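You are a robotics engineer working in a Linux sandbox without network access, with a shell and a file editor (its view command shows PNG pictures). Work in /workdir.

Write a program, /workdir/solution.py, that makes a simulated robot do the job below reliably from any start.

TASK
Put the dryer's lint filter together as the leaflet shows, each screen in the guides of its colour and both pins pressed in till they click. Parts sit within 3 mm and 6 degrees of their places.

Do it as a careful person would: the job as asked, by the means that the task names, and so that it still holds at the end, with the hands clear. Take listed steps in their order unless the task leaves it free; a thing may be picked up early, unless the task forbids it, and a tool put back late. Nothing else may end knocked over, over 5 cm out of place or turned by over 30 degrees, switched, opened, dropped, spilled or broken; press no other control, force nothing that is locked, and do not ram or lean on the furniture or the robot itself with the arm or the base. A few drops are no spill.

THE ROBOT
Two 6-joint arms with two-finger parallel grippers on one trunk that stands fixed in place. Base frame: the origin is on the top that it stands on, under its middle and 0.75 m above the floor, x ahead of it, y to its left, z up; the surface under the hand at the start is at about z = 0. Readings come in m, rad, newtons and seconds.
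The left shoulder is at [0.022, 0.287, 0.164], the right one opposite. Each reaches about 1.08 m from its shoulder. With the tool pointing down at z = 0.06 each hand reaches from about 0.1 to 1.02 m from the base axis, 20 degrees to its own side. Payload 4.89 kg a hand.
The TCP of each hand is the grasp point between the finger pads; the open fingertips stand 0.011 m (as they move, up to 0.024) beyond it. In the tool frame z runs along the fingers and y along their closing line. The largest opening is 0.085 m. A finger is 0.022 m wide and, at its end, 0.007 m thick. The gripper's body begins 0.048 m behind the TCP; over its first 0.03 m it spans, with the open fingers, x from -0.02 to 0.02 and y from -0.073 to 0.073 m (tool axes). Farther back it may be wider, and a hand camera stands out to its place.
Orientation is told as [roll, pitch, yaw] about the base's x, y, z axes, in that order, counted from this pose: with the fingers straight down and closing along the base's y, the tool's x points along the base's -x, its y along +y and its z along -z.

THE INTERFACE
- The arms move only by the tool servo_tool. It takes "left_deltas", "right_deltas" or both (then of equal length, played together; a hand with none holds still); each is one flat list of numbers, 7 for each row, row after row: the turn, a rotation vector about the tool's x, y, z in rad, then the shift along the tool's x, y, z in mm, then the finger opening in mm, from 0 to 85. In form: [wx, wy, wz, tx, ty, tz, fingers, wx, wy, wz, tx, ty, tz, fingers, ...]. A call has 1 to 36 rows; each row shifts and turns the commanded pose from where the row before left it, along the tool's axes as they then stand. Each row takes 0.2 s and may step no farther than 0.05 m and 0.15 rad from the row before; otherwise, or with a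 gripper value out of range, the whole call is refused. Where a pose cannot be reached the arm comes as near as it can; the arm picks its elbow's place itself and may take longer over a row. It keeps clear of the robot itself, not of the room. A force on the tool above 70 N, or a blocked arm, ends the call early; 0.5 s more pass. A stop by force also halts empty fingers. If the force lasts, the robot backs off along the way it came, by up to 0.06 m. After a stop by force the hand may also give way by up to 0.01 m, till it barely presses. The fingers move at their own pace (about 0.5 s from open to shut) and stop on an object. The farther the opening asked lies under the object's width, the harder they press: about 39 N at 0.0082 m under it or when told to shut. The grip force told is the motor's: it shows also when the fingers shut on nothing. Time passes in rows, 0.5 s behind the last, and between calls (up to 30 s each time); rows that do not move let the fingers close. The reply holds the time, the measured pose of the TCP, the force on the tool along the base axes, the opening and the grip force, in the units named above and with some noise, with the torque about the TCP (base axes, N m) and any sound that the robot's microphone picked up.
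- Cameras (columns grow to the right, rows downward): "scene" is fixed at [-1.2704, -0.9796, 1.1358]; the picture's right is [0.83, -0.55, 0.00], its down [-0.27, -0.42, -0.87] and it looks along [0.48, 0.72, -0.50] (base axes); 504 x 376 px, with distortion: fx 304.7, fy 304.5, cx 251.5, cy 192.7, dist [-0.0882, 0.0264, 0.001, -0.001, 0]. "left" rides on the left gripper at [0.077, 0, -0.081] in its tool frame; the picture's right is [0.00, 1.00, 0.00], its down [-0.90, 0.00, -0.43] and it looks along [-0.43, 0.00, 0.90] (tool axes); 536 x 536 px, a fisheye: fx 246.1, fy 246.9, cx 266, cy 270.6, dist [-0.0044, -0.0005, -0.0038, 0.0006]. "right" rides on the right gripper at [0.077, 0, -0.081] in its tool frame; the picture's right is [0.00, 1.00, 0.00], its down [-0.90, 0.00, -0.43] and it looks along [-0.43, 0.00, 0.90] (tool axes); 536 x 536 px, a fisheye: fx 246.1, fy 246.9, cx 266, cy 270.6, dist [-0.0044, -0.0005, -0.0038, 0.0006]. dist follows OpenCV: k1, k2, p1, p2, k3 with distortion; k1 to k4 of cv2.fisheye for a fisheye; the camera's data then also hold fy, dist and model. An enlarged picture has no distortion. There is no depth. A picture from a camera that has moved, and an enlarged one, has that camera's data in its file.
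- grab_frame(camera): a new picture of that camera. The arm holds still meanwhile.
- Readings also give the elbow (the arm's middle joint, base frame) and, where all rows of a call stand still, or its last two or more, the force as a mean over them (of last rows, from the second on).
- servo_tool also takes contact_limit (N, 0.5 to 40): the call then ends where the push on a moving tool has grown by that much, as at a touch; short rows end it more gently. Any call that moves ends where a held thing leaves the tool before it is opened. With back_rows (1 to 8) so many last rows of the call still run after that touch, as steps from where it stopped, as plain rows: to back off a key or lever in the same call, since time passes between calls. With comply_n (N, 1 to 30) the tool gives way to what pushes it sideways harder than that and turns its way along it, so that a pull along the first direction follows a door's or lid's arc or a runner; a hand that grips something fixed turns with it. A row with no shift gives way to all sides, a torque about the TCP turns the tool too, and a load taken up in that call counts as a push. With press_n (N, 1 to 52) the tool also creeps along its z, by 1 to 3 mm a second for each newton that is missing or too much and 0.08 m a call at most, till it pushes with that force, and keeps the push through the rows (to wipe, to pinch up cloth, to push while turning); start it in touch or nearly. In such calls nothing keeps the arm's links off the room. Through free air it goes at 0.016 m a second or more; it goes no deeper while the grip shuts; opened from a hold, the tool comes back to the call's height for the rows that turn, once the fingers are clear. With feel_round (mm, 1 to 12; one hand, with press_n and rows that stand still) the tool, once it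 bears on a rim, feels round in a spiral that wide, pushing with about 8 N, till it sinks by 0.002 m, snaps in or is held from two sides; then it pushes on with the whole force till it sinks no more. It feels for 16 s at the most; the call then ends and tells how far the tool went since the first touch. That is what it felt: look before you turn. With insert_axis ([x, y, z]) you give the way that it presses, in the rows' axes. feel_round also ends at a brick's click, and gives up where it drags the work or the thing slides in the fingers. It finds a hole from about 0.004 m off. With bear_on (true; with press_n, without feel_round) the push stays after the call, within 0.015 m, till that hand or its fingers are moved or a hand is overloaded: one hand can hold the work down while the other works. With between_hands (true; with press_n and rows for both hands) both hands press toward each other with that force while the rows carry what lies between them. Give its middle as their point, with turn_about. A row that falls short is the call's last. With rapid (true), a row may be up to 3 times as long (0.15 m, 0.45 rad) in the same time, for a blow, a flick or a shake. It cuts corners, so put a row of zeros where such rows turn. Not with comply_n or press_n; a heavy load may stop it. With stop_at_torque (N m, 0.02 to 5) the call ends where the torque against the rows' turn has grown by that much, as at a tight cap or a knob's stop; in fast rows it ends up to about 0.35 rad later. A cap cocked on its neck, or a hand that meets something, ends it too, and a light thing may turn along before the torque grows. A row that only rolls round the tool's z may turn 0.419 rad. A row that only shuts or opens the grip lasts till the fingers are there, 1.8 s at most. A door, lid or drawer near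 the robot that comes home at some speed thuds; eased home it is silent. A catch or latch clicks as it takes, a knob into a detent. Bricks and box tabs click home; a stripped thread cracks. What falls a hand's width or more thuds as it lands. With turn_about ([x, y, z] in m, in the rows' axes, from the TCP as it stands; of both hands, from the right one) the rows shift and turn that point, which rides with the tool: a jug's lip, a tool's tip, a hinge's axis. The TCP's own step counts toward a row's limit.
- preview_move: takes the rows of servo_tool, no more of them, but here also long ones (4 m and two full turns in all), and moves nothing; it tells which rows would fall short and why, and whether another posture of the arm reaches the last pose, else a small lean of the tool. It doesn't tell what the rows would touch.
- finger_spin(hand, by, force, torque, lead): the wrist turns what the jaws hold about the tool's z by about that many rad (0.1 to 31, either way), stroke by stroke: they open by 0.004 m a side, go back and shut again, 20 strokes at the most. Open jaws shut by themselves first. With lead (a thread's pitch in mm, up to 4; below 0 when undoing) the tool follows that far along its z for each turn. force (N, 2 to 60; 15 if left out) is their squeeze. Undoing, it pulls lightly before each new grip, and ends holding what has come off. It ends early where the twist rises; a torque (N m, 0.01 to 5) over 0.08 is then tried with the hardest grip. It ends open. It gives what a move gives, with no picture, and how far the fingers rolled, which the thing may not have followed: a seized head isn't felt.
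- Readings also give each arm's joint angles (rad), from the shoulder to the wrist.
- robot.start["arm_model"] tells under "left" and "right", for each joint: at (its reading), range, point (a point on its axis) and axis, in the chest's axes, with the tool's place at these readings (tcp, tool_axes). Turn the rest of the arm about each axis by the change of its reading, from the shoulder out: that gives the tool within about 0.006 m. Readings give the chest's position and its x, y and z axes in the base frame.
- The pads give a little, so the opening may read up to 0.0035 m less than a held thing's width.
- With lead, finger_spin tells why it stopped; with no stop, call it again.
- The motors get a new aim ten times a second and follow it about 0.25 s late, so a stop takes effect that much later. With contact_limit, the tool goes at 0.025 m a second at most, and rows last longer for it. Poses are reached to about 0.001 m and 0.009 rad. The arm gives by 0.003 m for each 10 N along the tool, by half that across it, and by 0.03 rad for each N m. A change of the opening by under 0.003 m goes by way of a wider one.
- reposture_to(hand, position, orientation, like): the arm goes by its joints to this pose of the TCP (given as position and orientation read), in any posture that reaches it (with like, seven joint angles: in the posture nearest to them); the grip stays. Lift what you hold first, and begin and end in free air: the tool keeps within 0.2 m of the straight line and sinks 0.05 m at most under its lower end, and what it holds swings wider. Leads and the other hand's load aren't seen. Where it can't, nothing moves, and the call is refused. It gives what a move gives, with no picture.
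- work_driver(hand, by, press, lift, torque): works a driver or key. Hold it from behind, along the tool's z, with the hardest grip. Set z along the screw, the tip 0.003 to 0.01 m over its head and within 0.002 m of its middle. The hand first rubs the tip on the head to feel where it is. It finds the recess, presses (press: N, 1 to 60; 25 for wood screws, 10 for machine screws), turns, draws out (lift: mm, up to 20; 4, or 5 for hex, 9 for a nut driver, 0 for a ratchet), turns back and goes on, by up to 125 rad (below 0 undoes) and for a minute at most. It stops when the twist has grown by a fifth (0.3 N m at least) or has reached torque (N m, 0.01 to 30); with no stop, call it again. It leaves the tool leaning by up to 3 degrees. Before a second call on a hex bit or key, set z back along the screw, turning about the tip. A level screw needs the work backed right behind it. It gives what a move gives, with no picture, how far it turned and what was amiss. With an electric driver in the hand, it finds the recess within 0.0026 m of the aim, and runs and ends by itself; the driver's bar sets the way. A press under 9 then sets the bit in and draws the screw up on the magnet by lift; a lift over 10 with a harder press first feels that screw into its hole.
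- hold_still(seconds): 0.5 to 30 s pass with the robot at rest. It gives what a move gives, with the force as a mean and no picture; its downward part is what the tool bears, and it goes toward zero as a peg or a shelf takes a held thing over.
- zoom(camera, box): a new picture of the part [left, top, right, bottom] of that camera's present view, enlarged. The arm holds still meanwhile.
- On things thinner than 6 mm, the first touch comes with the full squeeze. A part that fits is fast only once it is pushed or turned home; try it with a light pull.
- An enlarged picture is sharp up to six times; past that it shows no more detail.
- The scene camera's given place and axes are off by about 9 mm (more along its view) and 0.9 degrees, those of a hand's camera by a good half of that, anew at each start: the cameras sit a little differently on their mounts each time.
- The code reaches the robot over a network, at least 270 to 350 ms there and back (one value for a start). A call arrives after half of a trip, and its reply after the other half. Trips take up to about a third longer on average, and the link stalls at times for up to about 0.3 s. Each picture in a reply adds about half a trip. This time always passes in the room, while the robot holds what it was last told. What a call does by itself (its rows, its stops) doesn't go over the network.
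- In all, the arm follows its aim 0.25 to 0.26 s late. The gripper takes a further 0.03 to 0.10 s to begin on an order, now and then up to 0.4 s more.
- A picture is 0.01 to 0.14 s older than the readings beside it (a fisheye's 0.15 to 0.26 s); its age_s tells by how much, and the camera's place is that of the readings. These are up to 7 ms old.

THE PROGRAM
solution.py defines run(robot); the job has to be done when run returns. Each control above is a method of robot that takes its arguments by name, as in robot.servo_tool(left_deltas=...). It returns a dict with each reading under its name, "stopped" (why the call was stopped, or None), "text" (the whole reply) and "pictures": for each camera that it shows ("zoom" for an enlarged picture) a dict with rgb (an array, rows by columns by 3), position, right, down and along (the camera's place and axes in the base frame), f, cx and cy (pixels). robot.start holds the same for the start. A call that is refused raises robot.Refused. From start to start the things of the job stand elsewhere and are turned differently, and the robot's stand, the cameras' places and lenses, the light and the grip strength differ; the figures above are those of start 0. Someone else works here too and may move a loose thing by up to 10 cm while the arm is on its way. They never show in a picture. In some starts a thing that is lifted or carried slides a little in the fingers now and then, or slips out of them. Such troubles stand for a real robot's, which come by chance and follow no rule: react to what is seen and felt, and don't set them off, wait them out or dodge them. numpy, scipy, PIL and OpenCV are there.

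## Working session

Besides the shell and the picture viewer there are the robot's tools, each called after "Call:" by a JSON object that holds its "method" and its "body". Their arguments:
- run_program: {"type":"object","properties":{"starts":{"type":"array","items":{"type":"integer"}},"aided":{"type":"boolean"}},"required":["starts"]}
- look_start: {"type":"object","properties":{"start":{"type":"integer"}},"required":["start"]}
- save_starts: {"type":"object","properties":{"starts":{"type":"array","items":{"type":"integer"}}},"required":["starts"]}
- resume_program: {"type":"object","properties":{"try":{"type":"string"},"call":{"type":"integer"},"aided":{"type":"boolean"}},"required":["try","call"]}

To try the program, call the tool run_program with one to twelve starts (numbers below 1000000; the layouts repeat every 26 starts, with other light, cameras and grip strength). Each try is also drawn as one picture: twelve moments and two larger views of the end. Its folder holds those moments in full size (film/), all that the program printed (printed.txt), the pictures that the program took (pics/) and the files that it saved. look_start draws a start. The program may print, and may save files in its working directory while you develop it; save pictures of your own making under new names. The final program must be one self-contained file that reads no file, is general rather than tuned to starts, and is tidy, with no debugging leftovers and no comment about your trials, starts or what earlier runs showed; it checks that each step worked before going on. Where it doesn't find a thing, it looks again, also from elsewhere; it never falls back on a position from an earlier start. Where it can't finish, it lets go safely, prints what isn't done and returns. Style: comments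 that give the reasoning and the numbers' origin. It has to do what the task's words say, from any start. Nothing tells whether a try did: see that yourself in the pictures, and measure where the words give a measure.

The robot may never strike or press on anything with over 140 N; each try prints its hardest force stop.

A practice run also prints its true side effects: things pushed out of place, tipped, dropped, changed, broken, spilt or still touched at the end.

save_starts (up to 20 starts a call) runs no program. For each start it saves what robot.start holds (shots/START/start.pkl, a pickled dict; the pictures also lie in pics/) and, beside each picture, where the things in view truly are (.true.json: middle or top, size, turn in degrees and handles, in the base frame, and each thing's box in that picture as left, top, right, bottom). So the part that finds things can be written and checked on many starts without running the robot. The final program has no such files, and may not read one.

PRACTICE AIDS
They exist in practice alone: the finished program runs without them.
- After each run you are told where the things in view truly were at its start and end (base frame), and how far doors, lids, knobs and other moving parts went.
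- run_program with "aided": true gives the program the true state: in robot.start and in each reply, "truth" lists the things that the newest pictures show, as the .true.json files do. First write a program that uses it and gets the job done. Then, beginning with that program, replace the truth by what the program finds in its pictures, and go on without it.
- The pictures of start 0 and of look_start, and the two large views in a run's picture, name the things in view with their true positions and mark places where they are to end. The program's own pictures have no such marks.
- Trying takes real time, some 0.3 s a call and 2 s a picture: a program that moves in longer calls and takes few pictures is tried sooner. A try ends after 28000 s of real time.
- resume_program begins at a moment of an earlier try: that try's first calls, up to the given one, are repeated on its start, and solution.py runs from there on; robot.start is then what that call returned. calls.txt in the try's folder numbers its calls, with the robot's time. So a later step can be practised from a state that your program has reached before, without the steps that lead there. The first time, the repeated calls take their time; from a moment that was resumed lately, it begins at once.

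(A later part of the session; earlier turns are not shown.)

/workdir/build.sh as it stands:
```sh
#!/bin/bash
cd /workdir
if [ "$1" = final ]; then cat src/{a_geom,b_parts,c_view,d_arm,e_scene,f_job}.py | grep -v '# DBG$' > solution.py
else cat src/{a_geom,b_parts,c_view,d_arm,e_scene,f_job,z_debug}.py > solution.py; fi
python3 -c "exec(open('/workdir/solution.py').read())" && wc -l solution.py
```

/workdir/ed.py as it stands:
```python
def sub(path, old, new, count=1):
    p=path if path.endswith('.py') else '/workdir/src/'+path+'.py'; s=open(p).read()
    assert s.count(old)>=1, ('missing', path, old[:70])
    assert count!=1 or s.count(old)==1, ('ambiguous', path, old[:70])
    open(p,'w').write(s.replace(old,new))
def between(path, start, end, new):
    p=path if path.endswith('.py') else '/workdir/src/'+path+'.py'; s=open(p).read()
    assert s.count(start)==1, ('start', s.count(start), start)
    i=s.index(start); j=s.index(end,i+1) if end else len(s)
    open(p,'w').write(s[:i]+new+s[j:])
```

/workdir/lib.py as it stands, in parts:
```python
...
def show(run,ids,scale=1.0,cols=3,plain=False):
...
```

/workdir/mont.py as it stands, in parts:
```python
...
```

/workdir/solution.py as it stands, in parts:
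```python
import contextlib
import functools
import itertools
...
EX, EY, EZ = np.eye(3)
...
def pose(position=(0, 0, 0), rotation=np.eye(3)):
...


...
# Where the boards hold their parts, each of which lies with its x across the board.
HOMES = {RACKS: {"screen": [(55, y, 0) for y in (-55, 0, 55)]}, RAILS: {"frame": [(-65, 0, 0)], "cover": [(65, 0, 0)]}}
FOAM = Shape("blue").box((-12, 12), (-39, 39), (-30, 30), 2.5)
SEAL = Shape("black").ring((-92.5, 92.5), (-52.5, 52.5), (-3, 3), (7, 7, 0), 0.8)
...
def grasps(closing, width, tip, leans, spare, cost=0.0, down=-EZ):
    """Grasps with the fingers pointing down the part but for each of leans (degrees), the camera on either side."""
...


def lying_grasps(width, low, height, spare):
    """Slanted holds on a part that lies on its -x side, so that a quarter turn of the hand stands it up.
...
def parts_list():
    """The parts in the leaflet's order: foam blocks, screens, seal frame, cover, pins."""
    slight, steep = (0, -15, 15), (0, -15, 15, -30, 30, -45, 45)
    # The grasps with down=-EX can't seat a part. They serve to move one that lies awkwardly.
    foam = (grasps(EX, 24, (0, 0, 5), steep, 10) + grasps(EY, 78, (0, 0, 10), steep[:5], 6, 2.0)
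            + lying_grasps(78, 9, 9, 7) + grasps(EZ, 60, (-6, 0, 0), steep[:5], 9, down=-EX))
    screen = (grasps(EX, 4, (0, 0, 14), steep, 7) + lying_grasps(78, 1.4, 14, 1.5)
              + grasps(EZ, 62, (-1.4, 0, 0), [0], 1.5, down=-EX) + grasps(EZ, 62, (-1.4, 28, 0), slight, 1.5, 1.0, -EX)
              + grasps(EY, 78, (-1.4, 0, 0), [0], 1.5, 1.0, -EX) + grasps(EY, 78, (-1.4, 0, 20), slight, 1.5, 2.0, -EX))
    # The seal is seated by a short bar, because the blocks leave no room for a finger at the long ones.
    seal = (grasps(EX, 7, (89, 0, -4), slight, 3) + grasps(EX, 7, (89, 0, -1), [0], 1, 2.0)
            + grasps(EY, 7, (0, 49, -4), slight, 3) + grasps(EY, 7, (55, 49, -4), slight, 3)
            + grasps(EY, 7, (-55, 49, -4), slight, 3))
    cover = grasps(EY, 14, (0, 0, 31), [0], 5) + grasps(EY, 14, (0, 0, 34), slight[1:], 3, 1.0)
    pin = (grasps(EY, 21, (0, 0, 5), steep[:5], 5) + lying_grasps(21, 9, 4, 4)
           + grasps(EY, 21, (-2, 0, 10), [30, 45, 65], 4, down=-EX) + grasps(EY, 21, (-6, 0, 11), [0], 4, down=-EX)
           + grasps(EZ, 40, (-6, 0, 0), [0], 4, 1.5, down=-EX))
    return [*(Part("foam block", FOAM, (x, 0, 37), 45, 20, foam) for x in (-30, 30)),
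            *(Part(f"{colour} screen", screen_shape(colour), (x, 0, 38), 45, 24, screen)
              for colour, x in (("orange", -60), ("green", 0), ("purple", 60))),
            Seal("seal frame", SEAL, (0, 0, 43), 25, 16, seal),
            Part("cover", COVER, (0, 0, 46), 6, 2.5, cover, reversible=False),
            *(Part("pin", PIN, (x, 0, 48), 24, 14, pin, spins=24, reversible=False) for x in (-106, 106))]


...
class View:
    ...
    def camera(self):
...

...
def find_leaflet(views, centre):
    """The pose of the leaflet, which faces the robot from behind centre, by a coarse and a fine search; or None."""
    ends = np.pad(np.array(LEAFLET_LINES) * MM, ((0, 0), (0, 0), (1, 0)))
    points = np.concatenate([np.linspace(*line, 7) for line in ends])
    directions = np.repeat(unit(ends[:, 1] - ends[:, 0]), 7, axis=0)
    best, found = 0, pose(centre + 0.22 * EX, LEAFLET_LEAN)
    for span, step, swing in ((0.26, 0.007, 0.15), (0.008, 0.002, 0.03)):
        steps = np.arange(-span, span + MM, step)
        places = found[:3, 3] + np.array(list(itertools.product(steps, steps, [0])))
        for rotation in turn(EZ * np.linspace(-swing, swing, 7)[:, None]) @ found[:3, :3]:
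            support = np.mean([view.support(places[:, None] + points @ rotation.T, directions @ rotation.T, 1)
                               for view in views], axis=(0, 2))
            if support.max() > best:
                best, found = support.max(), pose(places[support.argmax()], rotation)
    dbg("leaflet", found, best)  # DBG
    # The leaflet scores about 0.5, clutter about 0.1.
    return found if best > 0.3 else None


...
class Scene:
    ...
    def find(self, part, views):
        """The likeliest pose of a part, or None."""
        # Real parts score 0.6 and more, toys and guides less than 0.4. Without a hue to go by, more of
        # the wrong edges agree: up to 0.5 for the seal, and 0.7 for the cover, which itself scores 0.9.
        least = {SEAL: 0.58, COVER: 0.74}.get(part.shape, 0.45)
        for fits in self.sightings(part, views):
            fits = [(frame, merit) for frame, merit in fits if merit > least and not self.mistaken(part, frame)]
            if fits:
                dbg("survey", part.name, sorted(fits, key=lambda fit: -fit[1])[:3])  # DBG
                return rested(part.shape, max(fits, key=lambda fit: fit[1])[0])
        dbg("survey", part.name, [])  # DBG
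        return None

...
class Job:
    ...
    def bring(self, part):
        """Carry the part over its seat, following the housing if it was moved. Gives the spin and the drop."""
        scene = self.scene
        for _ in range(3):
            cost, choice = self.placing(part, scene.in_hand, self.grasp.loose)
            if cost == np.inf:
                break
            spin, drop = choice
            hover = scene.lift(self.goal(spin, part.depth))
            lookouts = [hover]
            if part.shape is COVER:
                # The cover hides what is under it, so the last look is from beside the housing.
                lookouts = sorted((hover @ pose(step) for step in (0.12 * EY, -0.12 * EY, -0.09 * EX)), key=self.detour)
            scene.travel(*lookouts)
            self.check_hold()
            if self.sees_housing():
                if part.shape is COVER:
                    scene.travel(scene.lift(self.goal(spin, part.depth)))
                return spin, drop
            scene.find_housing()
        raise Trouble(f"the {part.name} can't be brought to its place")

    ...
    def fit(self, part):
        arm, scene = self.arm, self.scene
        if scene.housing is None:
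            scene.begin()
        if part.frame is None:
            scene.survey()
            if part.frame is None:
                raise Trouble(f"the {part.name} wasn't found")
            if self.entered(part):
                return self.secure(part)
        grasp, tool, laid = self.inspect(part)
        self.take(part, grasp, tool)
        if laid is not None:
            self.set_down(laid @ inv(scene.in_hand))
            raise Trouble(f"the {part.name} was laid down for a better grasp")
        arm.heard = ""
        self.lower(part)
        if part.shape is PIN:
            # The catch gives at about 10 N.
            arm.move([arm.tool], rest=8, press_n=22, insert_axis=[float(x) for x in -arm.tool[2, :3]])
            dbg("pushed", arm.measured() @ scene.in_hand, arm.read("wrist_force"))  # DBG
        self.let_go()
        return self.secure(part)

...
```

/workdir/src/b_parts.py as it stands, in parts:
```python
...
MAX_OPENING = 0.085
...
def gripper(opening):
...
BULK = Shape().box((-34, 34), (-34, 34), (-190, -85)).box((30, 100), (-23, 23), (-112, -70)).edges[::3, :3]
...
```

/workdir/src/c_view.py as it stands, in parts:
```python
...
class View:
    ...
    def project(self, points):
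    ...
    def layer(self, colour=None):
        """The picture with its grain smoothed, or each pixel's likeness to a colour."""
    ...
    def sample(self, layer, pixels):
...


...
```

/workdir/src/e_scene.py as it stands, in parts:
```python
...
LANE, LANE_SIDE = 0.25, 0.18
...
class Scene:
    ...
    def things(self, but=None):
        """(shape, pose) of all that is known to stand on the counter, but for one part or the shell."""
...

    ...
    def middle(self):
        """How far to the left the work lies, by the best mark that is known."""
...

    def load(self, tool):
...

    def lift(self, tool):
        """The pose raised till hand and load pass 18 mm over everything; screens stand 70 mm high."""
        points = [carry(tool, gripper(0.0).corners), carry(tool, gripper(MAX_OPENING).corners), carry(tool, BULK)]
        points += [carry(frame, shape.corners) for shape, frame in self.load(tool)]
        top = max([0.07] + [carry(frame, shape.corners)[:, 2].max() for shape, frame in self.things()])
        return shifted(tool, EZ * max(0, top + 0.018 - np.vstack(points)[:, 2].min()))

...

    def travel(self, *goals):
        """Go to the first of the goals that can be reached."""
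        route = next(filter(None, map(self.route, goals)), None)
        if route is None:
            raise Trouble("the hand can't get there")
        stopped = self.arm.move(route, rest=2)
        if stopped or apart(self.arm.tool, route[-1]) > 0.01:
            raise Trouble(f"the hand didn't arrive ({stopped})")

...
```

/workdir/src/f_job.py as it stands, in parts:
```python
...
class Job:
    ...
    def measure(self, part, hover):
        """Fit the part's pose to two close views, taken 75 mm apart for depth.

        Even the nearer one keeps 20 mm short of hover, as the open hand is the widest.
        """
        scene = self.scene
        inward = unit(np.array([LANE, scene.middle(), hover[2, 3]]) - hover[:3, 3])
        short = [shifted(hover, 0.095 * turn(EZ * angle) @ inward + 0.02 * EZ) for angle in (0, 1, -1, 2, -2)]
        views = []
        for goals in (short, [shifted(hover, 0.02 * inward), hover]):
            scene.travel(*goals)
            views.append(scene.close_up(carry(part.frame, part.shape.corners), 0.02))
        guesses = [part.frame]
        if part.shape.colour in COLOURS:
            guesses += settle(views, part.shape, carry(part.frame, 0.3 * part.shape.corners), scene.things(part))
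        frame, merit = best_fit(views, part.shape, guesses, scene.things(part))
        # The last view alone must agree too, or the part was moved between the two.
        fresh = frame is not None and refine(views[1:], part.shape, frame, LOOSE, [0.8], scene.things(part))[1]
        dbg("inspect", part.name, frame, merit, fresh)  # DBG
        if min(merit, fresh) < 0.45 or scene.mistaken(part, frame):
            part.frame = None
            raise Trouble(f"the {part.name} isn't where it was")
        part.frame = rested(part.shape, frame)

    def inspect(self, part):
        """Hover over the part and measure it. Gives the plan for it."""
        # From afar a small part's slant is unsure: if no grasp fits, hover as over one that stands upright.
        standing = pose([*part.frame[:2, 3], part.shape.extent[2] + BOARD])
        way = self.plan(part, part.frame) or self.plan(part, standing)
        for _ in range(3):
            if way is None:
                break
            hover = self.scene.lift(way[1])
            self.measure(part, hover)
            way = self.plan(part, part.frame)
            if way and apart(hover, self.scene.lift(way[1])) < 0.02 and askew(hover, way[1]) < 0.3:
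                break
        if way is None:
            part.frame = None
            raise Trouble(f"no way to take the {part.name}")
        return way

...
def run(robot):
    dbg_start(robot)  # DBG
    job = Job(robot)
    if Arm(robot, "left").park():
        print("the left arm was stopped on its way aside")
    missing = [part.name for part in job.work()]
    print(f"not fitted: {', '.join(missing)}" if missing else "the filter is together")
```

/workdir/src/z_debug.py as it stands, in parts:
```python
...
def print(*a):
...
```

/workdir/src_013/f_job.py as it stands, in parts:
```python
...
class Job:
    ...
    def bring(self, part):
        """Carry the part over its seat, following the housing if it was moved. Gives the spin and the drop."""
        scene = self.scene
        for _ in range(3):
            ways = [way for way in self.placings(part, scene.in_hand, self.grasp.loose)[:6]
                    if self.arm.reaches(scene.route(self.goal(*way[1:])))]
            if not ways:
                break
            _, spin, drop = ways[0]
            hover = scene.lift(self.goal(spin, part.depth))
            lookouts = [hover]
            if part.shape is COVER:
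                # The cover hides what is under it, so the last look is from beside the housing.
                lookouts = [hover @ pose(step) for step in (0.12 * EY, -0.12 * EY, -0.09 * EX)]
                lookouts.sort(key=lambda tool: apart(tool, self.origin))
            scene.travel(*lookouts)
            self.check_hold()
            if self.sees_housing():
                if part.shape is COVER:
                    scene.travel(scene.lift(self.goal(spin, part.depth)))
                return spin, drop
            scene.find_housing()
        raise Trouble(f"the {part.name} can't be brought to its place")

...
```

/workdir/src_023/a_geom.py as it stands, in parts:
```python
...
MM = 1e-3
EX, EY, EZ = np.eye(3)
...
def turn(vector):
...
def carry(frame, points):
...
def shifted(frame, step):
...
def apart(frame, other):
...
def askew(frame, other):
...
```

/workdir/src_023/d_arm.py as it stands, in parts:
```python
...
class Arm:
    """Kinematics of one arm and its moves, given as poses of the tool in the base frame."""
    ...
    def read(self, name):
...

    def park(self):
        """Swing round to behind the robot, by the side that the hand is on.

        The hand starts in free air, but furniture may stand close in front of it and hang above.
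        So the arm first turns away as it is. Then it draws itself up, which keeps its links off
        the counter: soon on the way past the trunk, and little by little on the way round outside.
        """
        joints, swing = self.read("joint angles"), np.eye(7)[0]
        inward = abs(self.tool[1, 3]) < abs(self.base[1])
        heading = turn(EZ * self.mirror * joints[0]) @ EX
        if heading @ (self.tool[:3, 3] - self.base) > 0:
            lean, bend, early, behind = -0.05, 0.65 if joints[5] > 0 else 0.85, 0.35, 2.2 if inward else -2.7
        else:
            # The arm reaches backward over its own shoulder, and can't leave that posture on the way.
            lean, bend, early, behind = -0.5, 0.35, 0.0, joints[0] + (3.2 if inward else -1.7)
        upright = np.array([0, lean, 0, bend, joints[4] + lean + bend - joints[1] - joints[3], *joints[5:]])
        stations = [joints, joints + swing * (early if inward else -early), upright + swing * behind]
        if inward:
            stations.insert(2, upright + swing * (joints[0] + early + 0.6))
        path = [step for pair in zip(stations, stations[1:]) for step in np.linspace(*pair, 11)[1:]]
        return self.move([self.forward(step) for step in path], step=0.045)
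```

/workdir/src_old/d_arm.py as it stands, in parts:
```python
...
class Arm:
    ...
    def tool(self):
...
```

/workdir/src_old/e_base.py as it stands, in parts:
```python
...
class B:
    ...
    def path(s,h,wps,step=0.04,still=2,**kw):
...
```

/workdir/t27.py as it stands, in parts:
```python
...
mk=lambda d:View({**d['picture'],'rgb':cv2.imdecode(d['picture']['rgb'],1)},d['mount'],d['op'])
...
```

```bash
cd /workdir && cat > /tmp/e.py <<'E'
from ed import *
sub('d_arm','''    def park(self):
        """Swing round to behind the robot, by the side that the hand is on.

        The hand starts''','''    def park(self, other):
        """Swing round to behind the robot: toward the other hand if the way there is free, or else round outside.

        The hand starts''')
sub('d_arm','''        inward = abs(self.tool[1, 3]) < abs(self.base[1])
''','''        # The parts lie spread over some 0.7 m. Hands that are further apart may have furniture between them.
        inward = abs(self.tool[1, 3] - other.tool[1, 3]) < 0.7
''')
sub('f_job','''Arm(robot, "left").park():''','''Arm(robot, "left").park(job.arm):''')
between('e_scene','    def lift(self, tool):','    def travel(self','''    def lift(self, tool, margin=0.018):
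        """The pose raised till hand and load pass over everything by margin; screens stand 70 mm high."""
        points = [carry(tool, gripper(0.0).corners), carry(tool, gripper(MAX_OPENING).corners), carry(tool, BULK)]
        points += [carry(frame, shape.corners) for shape, frame in self.load(tool)]
        top = max([0.07] + [carry(frame, shape.corners)[:, 2].max() for shape, frame in self.things()])
        return shifted(tool, EZ * max(0, top + margin - np.vstack(points)[:, 2].min()))

    def route(self, goal):
        """A safe way to the goal that the arm can follow, or None."""
        centre = self.in_hand[:3, 3] if self.held else np.zeros(3)
        lanes = [((near, self.middle() - LANE_SIDE), (far, self.middle() + LANE_SIDE))
                 for near, far in ((LANE - 0.07, LANE), (LANE, LANE), (LANE + 0.08, LANE + 0.08))]
        # A hand that leans back toward the trunk may have to pass further out, or over it.
        ways = [(self.lift, lane) for lane in lanes] + [(functools.partial(self.lift, margin=0.13), lanes[1])]
        if apart(self.lift(self.arm.tool), self.lift(goal)) < 0.13 and askew(self.arm.tool, goal) < 0.6:
            ways.insert(0, (self.lift, (-np.inf, np.inf)))
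        return next(filter(self.arm.reaches, (self.arm.route(goal, lift, centre, lane) for lift, lane in ways)), None)

''')
sub('f_job','''        short = [shifted(hover, 0.095 * turn(EZ * angle) @ inward + 0.02 * EZ) for angle in (0, 1, -1, 2, -2)]
        views = []
        for goals in (short, [shifted(hover, 0.02 * inward), hover]):''','''        short = [shifted(hover, 0.095 * turn(EZ * angle) @ inward + 0.02 * EZ) for angle in (0, 1, -1, 2, -2)]
        views = []
        for goals in (short + [shifted(hover, 0.075 * EZ)], [shifted(hover, 0.02 * inward), hover]):''')
sub('f_job','''            self.measure(part, hover)
''','''            # The way counts as failed till the hand has got there and has seen the part.
            self.failed.append(way[1])
            self.measure(part, hover)
            self.failed.pop()
''')
E
python3 -c "import sys; sys.path.insert(0,'.'); exec(open('/tmp/e.py').read())" && ./build.sh && timeout 550 python3 t31.py 025_start79:93,95 025_start86:98,100; sed -n 1,40p t30.py
```

```text
1890 solution.py
025_start79:93,95 pin <153 213 20|180 0 -149> 11.7 (0.021, '<134 213 23|-180 -60 1>', '<77 161 11|-150 -90 0>', 'risk 0.1') 6s
025_start79:93,95 pin <154 214 20|180 0 -151> 11.6 (0.021, '<134 214 22|-180 -60 -1>', '<77 161 11|-150 -90 0>', 'risk 0.3') 6s
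025_start86:98,100 pin <140 230 21|180 0 160> 11.6 (0.021, '<158 223 23|180 -60 160>', '<400 -8 10|90 -90 0>', 'risk 0.0') 6s
025_start86:98,100 pin <140 230 20|180 0 -47> 11.7 (0.021, '<121 230 22|-180 -60 -2>', '<400 -8 10|90 -90 0>', 'risk 0.5') 7s
from t29 import *
from multiprocessing import Pool
def P(s):
    a,b=s.split('|'); return pose(np.array(a.split(),float)*MM,Rotation.from_euler('xyz',np.array(b.split(),float),True).as_matrix())
def trail(run,name):
    L=open(f'runs/{run}/log.txt').read().split('\n'); i=[k for k,l in enumerate(L) if f'DROP {name}' in l][0]
    tool=P(re.search('<(.*?)>',L[i])[1]); j=[k for k in range(i) if f'inspect {name}' in L[k]][-1]; F=P(re.search('<(.*?)>',L[j])[1])
    T=P(re.search('<(.*?)>',[l for l in L[j:i] if ' plan ' in l][-1])[1])
    return F,tool@inv(T)@F
def tumble2(views, shape, frame, solid, tries=1500,seed=0):
    random = np.random.default_rng(seed)
    eye = carry(inv(frame), np.mean([view.eye for view in views], axis=0))
    points, across, _ = shape.outline(eye)
    some = random.permutation(len(points))[:48]
    points, directions = points[some], unit(np.cross(across, eye - points))[some]
    places, turns = frame[None, :3, 3], frame[None, :3, :3]
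    for spread in np.geomspace(1, 0.04, 12):
        parents = random.integers(len(places), size=tries)
        places = places[parents] + random.normal(0, 0.03 * spread, (tries, 3))
        turns = turn(random.normal(0, 0.3 * spread, (tries, 3))) @ turns[parents]
        axes = turns.transpose(0, 2, 1)
        marks=places[:, None] + points @ axes
        support = sum(view.support(marks, directions @ axes, round(0.7 + 3 * spread)) for view in views)
        if solid is not None:
            loc=carry(inv(solid),marks); inside=np.all(np.abs(loc)<[.094,.054,.06],axis=-1)|(marks[...,2]<-.005)
            support=np.where(inside,-1,support)
        best = np.argsort(-support.sum(1))[:30]
        places, turns = places[best], turns[best]
    return pose(places[0], turns[0])
def one(c):
    run,first=c[:2]; n=c[2] if len(c)>2 else 6; sc,V,p=setup(run,first,n); a,b=trail(run,p.name); out=[]
    for solid in (None,sc.housing):
        o=[]
        for s in (1,.6,.2):
            g=at_height(nudged(a,gap(a,b)*s),.03)
            f,m=best_fit(V,p.shape,[tumble2(V,p.shape,g,solid)],sc.things(p)); o.append((m,f))
        out.append(' '.join('%.2f'%m for m,_ in o)+' '+fmt(max(o,key=lambda x:x[0])[1]))
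    return f'{run} {first} '+' || '.join(out)
SE=[('021_start28',108,5),('021_start28',111,5),('021_start44',92,5),('021_start44',97,5),('024_start57',91,5),('024_start57',96,5),('024_start57',101,5),('024_start57',106,5)]
if __name__=='__main__':<sys>:0: UserWarning: Gimbal lock detected. Setting third angle to zero since it is not possible to uniquely determine all angles.
```

```bash
cd /workdir && cat > /tmp/e.py <<'E'
from ed import *
sub('a_geom','import contextlib\n','''"""Puts the dryer's lint filter together with the right hand, guided by that hand's camera.

The leaflet's order is: two foam blocks, three screens (each in the guides of its colour), the seal
frame, the cover, and two pins that are pressed in till they click.

Things are found by fitting models of their edges to the pictures. Each part is measured from close
by, taken, checked in the fingers, felt down into its seat and looked at there before the next one is
fetched. A part that was moved, has slipped out or doesn't sit is looked for and fitted anew.
"""
import contextlib
''')
sub('b_parts','''HOMES = {RACKS: {"screen": [(55, y, 0) for y in (-55, 0, 55)]}, RAILS: {"frame": [(-65, 0, 0)], "cover": [(65, 0, 0)]}}''',
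'''HOMES = {RACKS: {"screen": [(55, y, 0) for y in (-55, 0, 55)]},
         RAILS: {"frame": [(-65, 0, 0)], "cover": [(65, 0, 0)]}}''')
between('b_parts','    screen = (grasps(EX, 4,','    # The seal is seated','''    screen = (grasps(EX, 4, (0, 0, 14), steep, 7) + lying_grasps(78, 1.4, 14, 1.5)
              + grasps(EZ, 62, (-1.4, 0, 0), [0], 1.5, down=-EX)
              + grasps(EZ, 62, (-1.4, 28, 0), slight, 1.5, 1.0, down=-EX)
              + grasps(EY, 78, (-1.4, 0, 0), [0], 1.5, 1.0, down=-EX)
              + grasps(EY, 78, (-1.4, 0, 20), slight, 1.5, 2.0, down=-EX))
''')
sub('c_view','''    # The leaflet scores about 0.5, clutter about 0.1.
''','''    # Clutter sums to nearly nothing, so it will do if about a third of the lines show.
''')
between('e_scene','        # Real parts score','        least = {SEAL','''        # Half of a coloured outline doesn't agree by chance. Without a hue to go by, any straight edges
        # may agree, so the dark seal needs a larger share, and the pale cover on the pale counter the largest.
''')
sub('f_job','''            # The catch gives at about 10 N.
''','''            # A thumb's push; it stays under what the pads hold by friction at their 39 N.
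''')
sub('f_job','''                lookouts = sorted((hover @ pose(step) for step in (0.12 * EY, -0.12 * EY, -0.09 * EX)), key=self.detour)
''','''                lookouts = [hover @ pose(step) for step in (0.12 * EY, -0.12 * EY, -0.09 * EX)]
                lookouts.sort(key=self.detour)
''')
E
python3 -c "import sys; sys.path.insert(0,'.'); exec(open('/tmp/e.py').read())" && ./build.sh final && awk 'length>120{print FILENAME": "FNR": "length}' solution.py; python3 -m pyflakes solution.py 2>&1 | head; python3 -m pycodestyle --max-line-length=120 solution.py 2>&1 | head; cat lib.py | head -60; ls runs | tr '\n' ' '
```

```text
1784 solution.py
python3.13: No module named pyflakes
python3.13: No module named pycodestyle
import pickle,glob
for f in ('a_geom','b_parts','c_view'): exec(open(f'/workdir/src/{f}.py').read())
np.set_printoptions(precision=4,suppress=True,linewidth=200)
from mont import mont
def load(f,mount=np.eye(4)):
    r=pickle.load(open(f,'rb')); v=View(list(r['pictures'].values())[0],mount,r['read']['right_opening']); v.r=r; return v
def draw(v,items,scale=1.5,others=(),reach=0.8e-3):
    im=cv2.resize((255*(v.rgb[...,::-1]/255)**.7).astype('u1'),None,fx=scale,fy=scale,interpolation=cv2.INTER_CUBIC)
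    for sh,T in items:
        m=match_edges(v,sh,T,reach,others)
        if not len(m[0]): continue
        ag=edge_equations(m,T[:3,3],reach)[2]
        for p,a in zip((v.project(m[0])+.5)*scale-.5,ag): cv2.circle(im,tuple(int(x*16) for x in p),20,(0,255,0) if a else (0,0,255),-1,cv2.LINE_AA,4)
    return im
def bundle(groups,build,dims,free,mount=np.eye(4),reaches=(2,1.5,1,.8,.8,.6),fitmount=True,planar=True,verbose=True):
    """groups: list of [views,pose]; fits poses, mount and the named dims"""
    dims=dict(dims)
    for reach in np.array(reaches)*MM:
        sh=build(**dims); alt=[build(**{**dims,k:dims[k]+1e-4}) for k in free]
        n=6+6*len(groups)+len(free); A=[];b=[];ags=[]
        from scipy.spatial import cKDTree
        tree=cKDTree(sh.edges[:,:3])
        for gi,(views,T) in enumerate(groups):
            for v in views:
                if fitmount: v.mount=mount
                m=match_edges(v,sh,T,reach)
                if not len(m[0]): continue
                rows,side,ag=edge_equations(m,T[:3,3],reach); J=np.zeros((len(side),n))
                J[:,6+6*gi:12+6*gi]=rows
                rc,_,_=edge_equations(m,v.eye,reach); Rt=v.told[:3,:3]
                J[:,:3]=-rc[:,:3]@Rt; J[:,3:6]=-rc[:,3:]@Rt
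                idx=tree.query(carry(inv(T),m[0]))[1]
                for k,a in enumerate(alt):
                    if len(a.edges)!=len(sh.edges): continue
                    J[:,6+6*len(groups)+k]=np.sum(rows[:,:3]*((a.edges[idx,:3]-sh.edges[idx,:3])/1e-4@T[:3,:3].T),1)
                A.append(J);b.append(side);ags.append(ag.mean())
        P=np.ones(n)*1.; pb=np.zeros(n)
        if not fitmount: P[:6]=1e9
        if planar:
            for gi in range(len(groups)): P[6+6*gi+(2 if planar==1 else 3):6+6*gi+5]=1e9
        x=np.linalg.lstsq(np.vstack(A+[np.diag(P)]),np.concatenate(b+[pb]),rcond=1e-14)[0]
        mount=nudged(mount,x[:6])
        for gi,g in enumerate(groups): g[1]=nudged(g[1],x[6+6*gi:12+6*gi])
        for k,name in enumerate(free): dims[name]+=x[6+6*len(groups)+k]
    if fitmount:
        for g in groups:
            for v in g[0]: v.mount=mount
    if verbose: print('agree',np.round(ags,2),'rms',np.sqrt(np.mean(np.concatenate(b)**2)),'mount',gap(np.eye(4),mount),{k:round(float(dims[k]),2) for k in free})
    return mount,dims
import inspect,time
from scipy.spatial import cKDTree
def defaults(f): return {k:p.default for k,p in inspect.signature(f).parameters.items() if k!='colour'}
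def multi(groups,models,mounts,free,reaches,tilt=False,verbose=True,fitmount=True):
    """groups: dicts start,model,views,pose(None: tool). models: name->(build,dims). free: list of (model,dim)"""
    S=list(mounts)
    for reach in np.array(reaches)*MM:
        sh={m:b(**d) for m,(b,d) in models.items()}
        alt=[models[m][0](**{**models[m][1],k:models[m][1][k]+1e-4}) for m,k in free]
        o1=6*len(S);o2=o1+6*len(groups);n=o2+len(free);N=np.zeros((n,n));B=np.zeros(n);res=[]
        for gi,g in enumerate(groups):
003_start0 004_start6 005_start18 006_start12 006_start15 006_start19 006_start21 006_start24 006_start3 008_start0 008_start12 008_start19 008_start24 008_start3 008_start38 009_start0 009_start1 010_start0 010_start1 011_start0 011_start1 011_start2 011_start4 012_start22 012_start24 012_start3 012_start6 013_start15 013_start19 013_start22 013_start24 013_start3 013_start38 013_start6 013_start7 014_start10 014_start11 014_start13 014_start14 014_start15 014_start17 014_start21 014_start24 014_start38 014_start5 014_start8 014_start9 015_start21 016_start21 017_start0 018_start31 018_start34 018_start36 018_start43 018_start47 018_start50 018_start64 019_start16 019_start20 019_start23 019_start25 019_start27 019_start30 019_start37 019_start76 020_start16 021_start28 021_start39 021_start44 021_start52 021_start58 021_start61 022_start25 023_start102 023_start32 023_start33 023_start35 023_start51 023_start65 023_start74 023_start90 024_start53 024_start54 024_start56 024_start57 024_start60 024_start62 024_start63 024_start66 025_start68 025_start70 025_start71 025_start75 025_start79 025_start82 025_start86 025_start88 
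```

```bash
cd /workdir && grep -n "def views" -A8 lib.py; grep -n "def mk" -A4 t*.py | head -8; cat > t36.py <<'E'
from t29 import *
import glob,os
seen={}
for f in sorted(glob.glob('runs/01[3-9]*/views.pkl')+glob.glob('runs/02*/views.pkl')):
    run=f.split('/')[1]; s=int(run.split('start')[1])
    if s in seen: continue
    try: D=pickle.load(open(f,'rb'))[:12]
    except Exception: continue
    c=[d for d in D if 'housing' in d['fits'] and d['picture'].get('model')!='fisheye' and d['fits']['housing'][1]>.7]
    if not c: continue
    d=c[-1]; d['picture']['rgb']=cv2.imdecode(d['picture']['rgb'],1); v=mk(d); F=d['fits']['housing'][0]; out=''
    for x in (-60,0,60):
        tops=np.array([[x+a,y,52] for a in (-4.6,4.6) for y in (-37,37)])*MM; px=v.project(carry(F,tops))[None]
        t={k:v.sample(v.layer(k),px).sum() for k in ('orange','green','purple')}; k=max(t,key=t.get); out+=k[0]+'%.0f'%t[k]
    seen[s]=out
print(len({s%26 for s in seen}),seen)
E
python3 t36.py
```

```text
92:def views(run):
93-    out=[]
94-    for d in pickle.load(open(glob.glob(f'/workdir/runs/{run}/views.pkl')[0],'rb')):
95-        out.append(d)
96-    return out
97-def V(d):
98-    v=View({**d['picture'],'rgb':cv2.imdecode(d['picture']['rgb'],1)},d['mount'],d['op']);v.d=d;return v
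99-def show(run,ids,scale=1.0,cols=3,plain=False):
100-    D=views(run);ims=[]Traceback (most recent call last):
  File "/workdir/t36.py", line 11, in <module>
    d=c[-1]; d['picture']['rgb']=cv2.imdecode(d['picture']['rgb'],1); v=mk(d); F=d['fits']['housing'][0]; out=''
                                                                        ~~^^^
  File "/workdir/t27.py", line 3, in <lambda>
    mk=lambda d:View({**d['picture'],'rgb':cv2.imdecode(d['picture']['rgb'],1)},d['mount'],d['op'])
                                           ~~~~~~~~~~~~^^^^^^^^^^^^^^^^^^^^^^^
cv2.error: OpenCV(4.12.0) /io/opencv/modules/imgcodecs/src/loadsave.cpp:1268: error: (-215:Assertion failed) buf.checkVector(1, CV_8U) > 0 in function 'imdecode_'
```

```bash
cd /workdir && sed -i "s/d\['picture'\]\['rgb'\]=cv2.imdecode(d\['picture'\]\['rgb'\],1); //" t36.py && python3 t36.py
```

```text
26 {15: 'o3g4p4', 19: 'o4g4p4', 22: 'o4g4p4', 24: 'o4g4p4', 3: 'o3g4p4', 38: 'o3g4p4', 6: 'o3g4p4', 7: 'o3g4p4', 10: 'o2g4p4', 13: 'o4g4p4', 14: 'o4g4p4', 21: 'o4g4p4', 9: 'o2g4p4', 31: 'o3g4p4', 34: 'o3g4p4', 36: 'o2g4p4', 43: 'o4g4p4', 47: 'o3g4p4', 50: 'o3g4p4', 64: 'o3g4p4', 16: 'o4g4p4', 20: 'o4g4p4', 23: 'o3g4p4', 25: 'o3g4p4', 27: 'o4g4p4', 30: 'o3g4p4', 37: 'o3g4p4', 76: 'o4g4p4', 28: 'o4g4p4', 39: 'o3g4p4', 44: 'o4g4p4', 52: 'o3g4p4', 58: 'o3g4p4', 61: 'o3g4p4', 102: 'o4g4p4', 32: 'o4g4p4', 33: 'o4g4p4', 35: 'o4g4p4', 51: 'o4g4p4', 65: 'o4g4p4', 74: 'o3g4p4', 90: 'o4g4p4', 53: 'o4g4p4', 54: 'o4g4p4', 56: 'o4g4p4', 57: 'o3g4p4', 60: 'o4g4p4', 62: 'o2g4p4', 63: 'o4g4p4', 66: 'o4g4p4', 68: 'o4g4p4', 70: 'o3g4p4', 71: 'o4g4p4', 75: 'o3g4p4', 79: 'o3g4p4', 82: 'o4g4p4', 86: 'o4g4p4', 88: 'o3g4p4'}
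```

```bash
cd /workdir && ./build.sh && grep -n "^DROPS" solution.py
```

```text
1903 solution.py
1882:DROPS = ()
```

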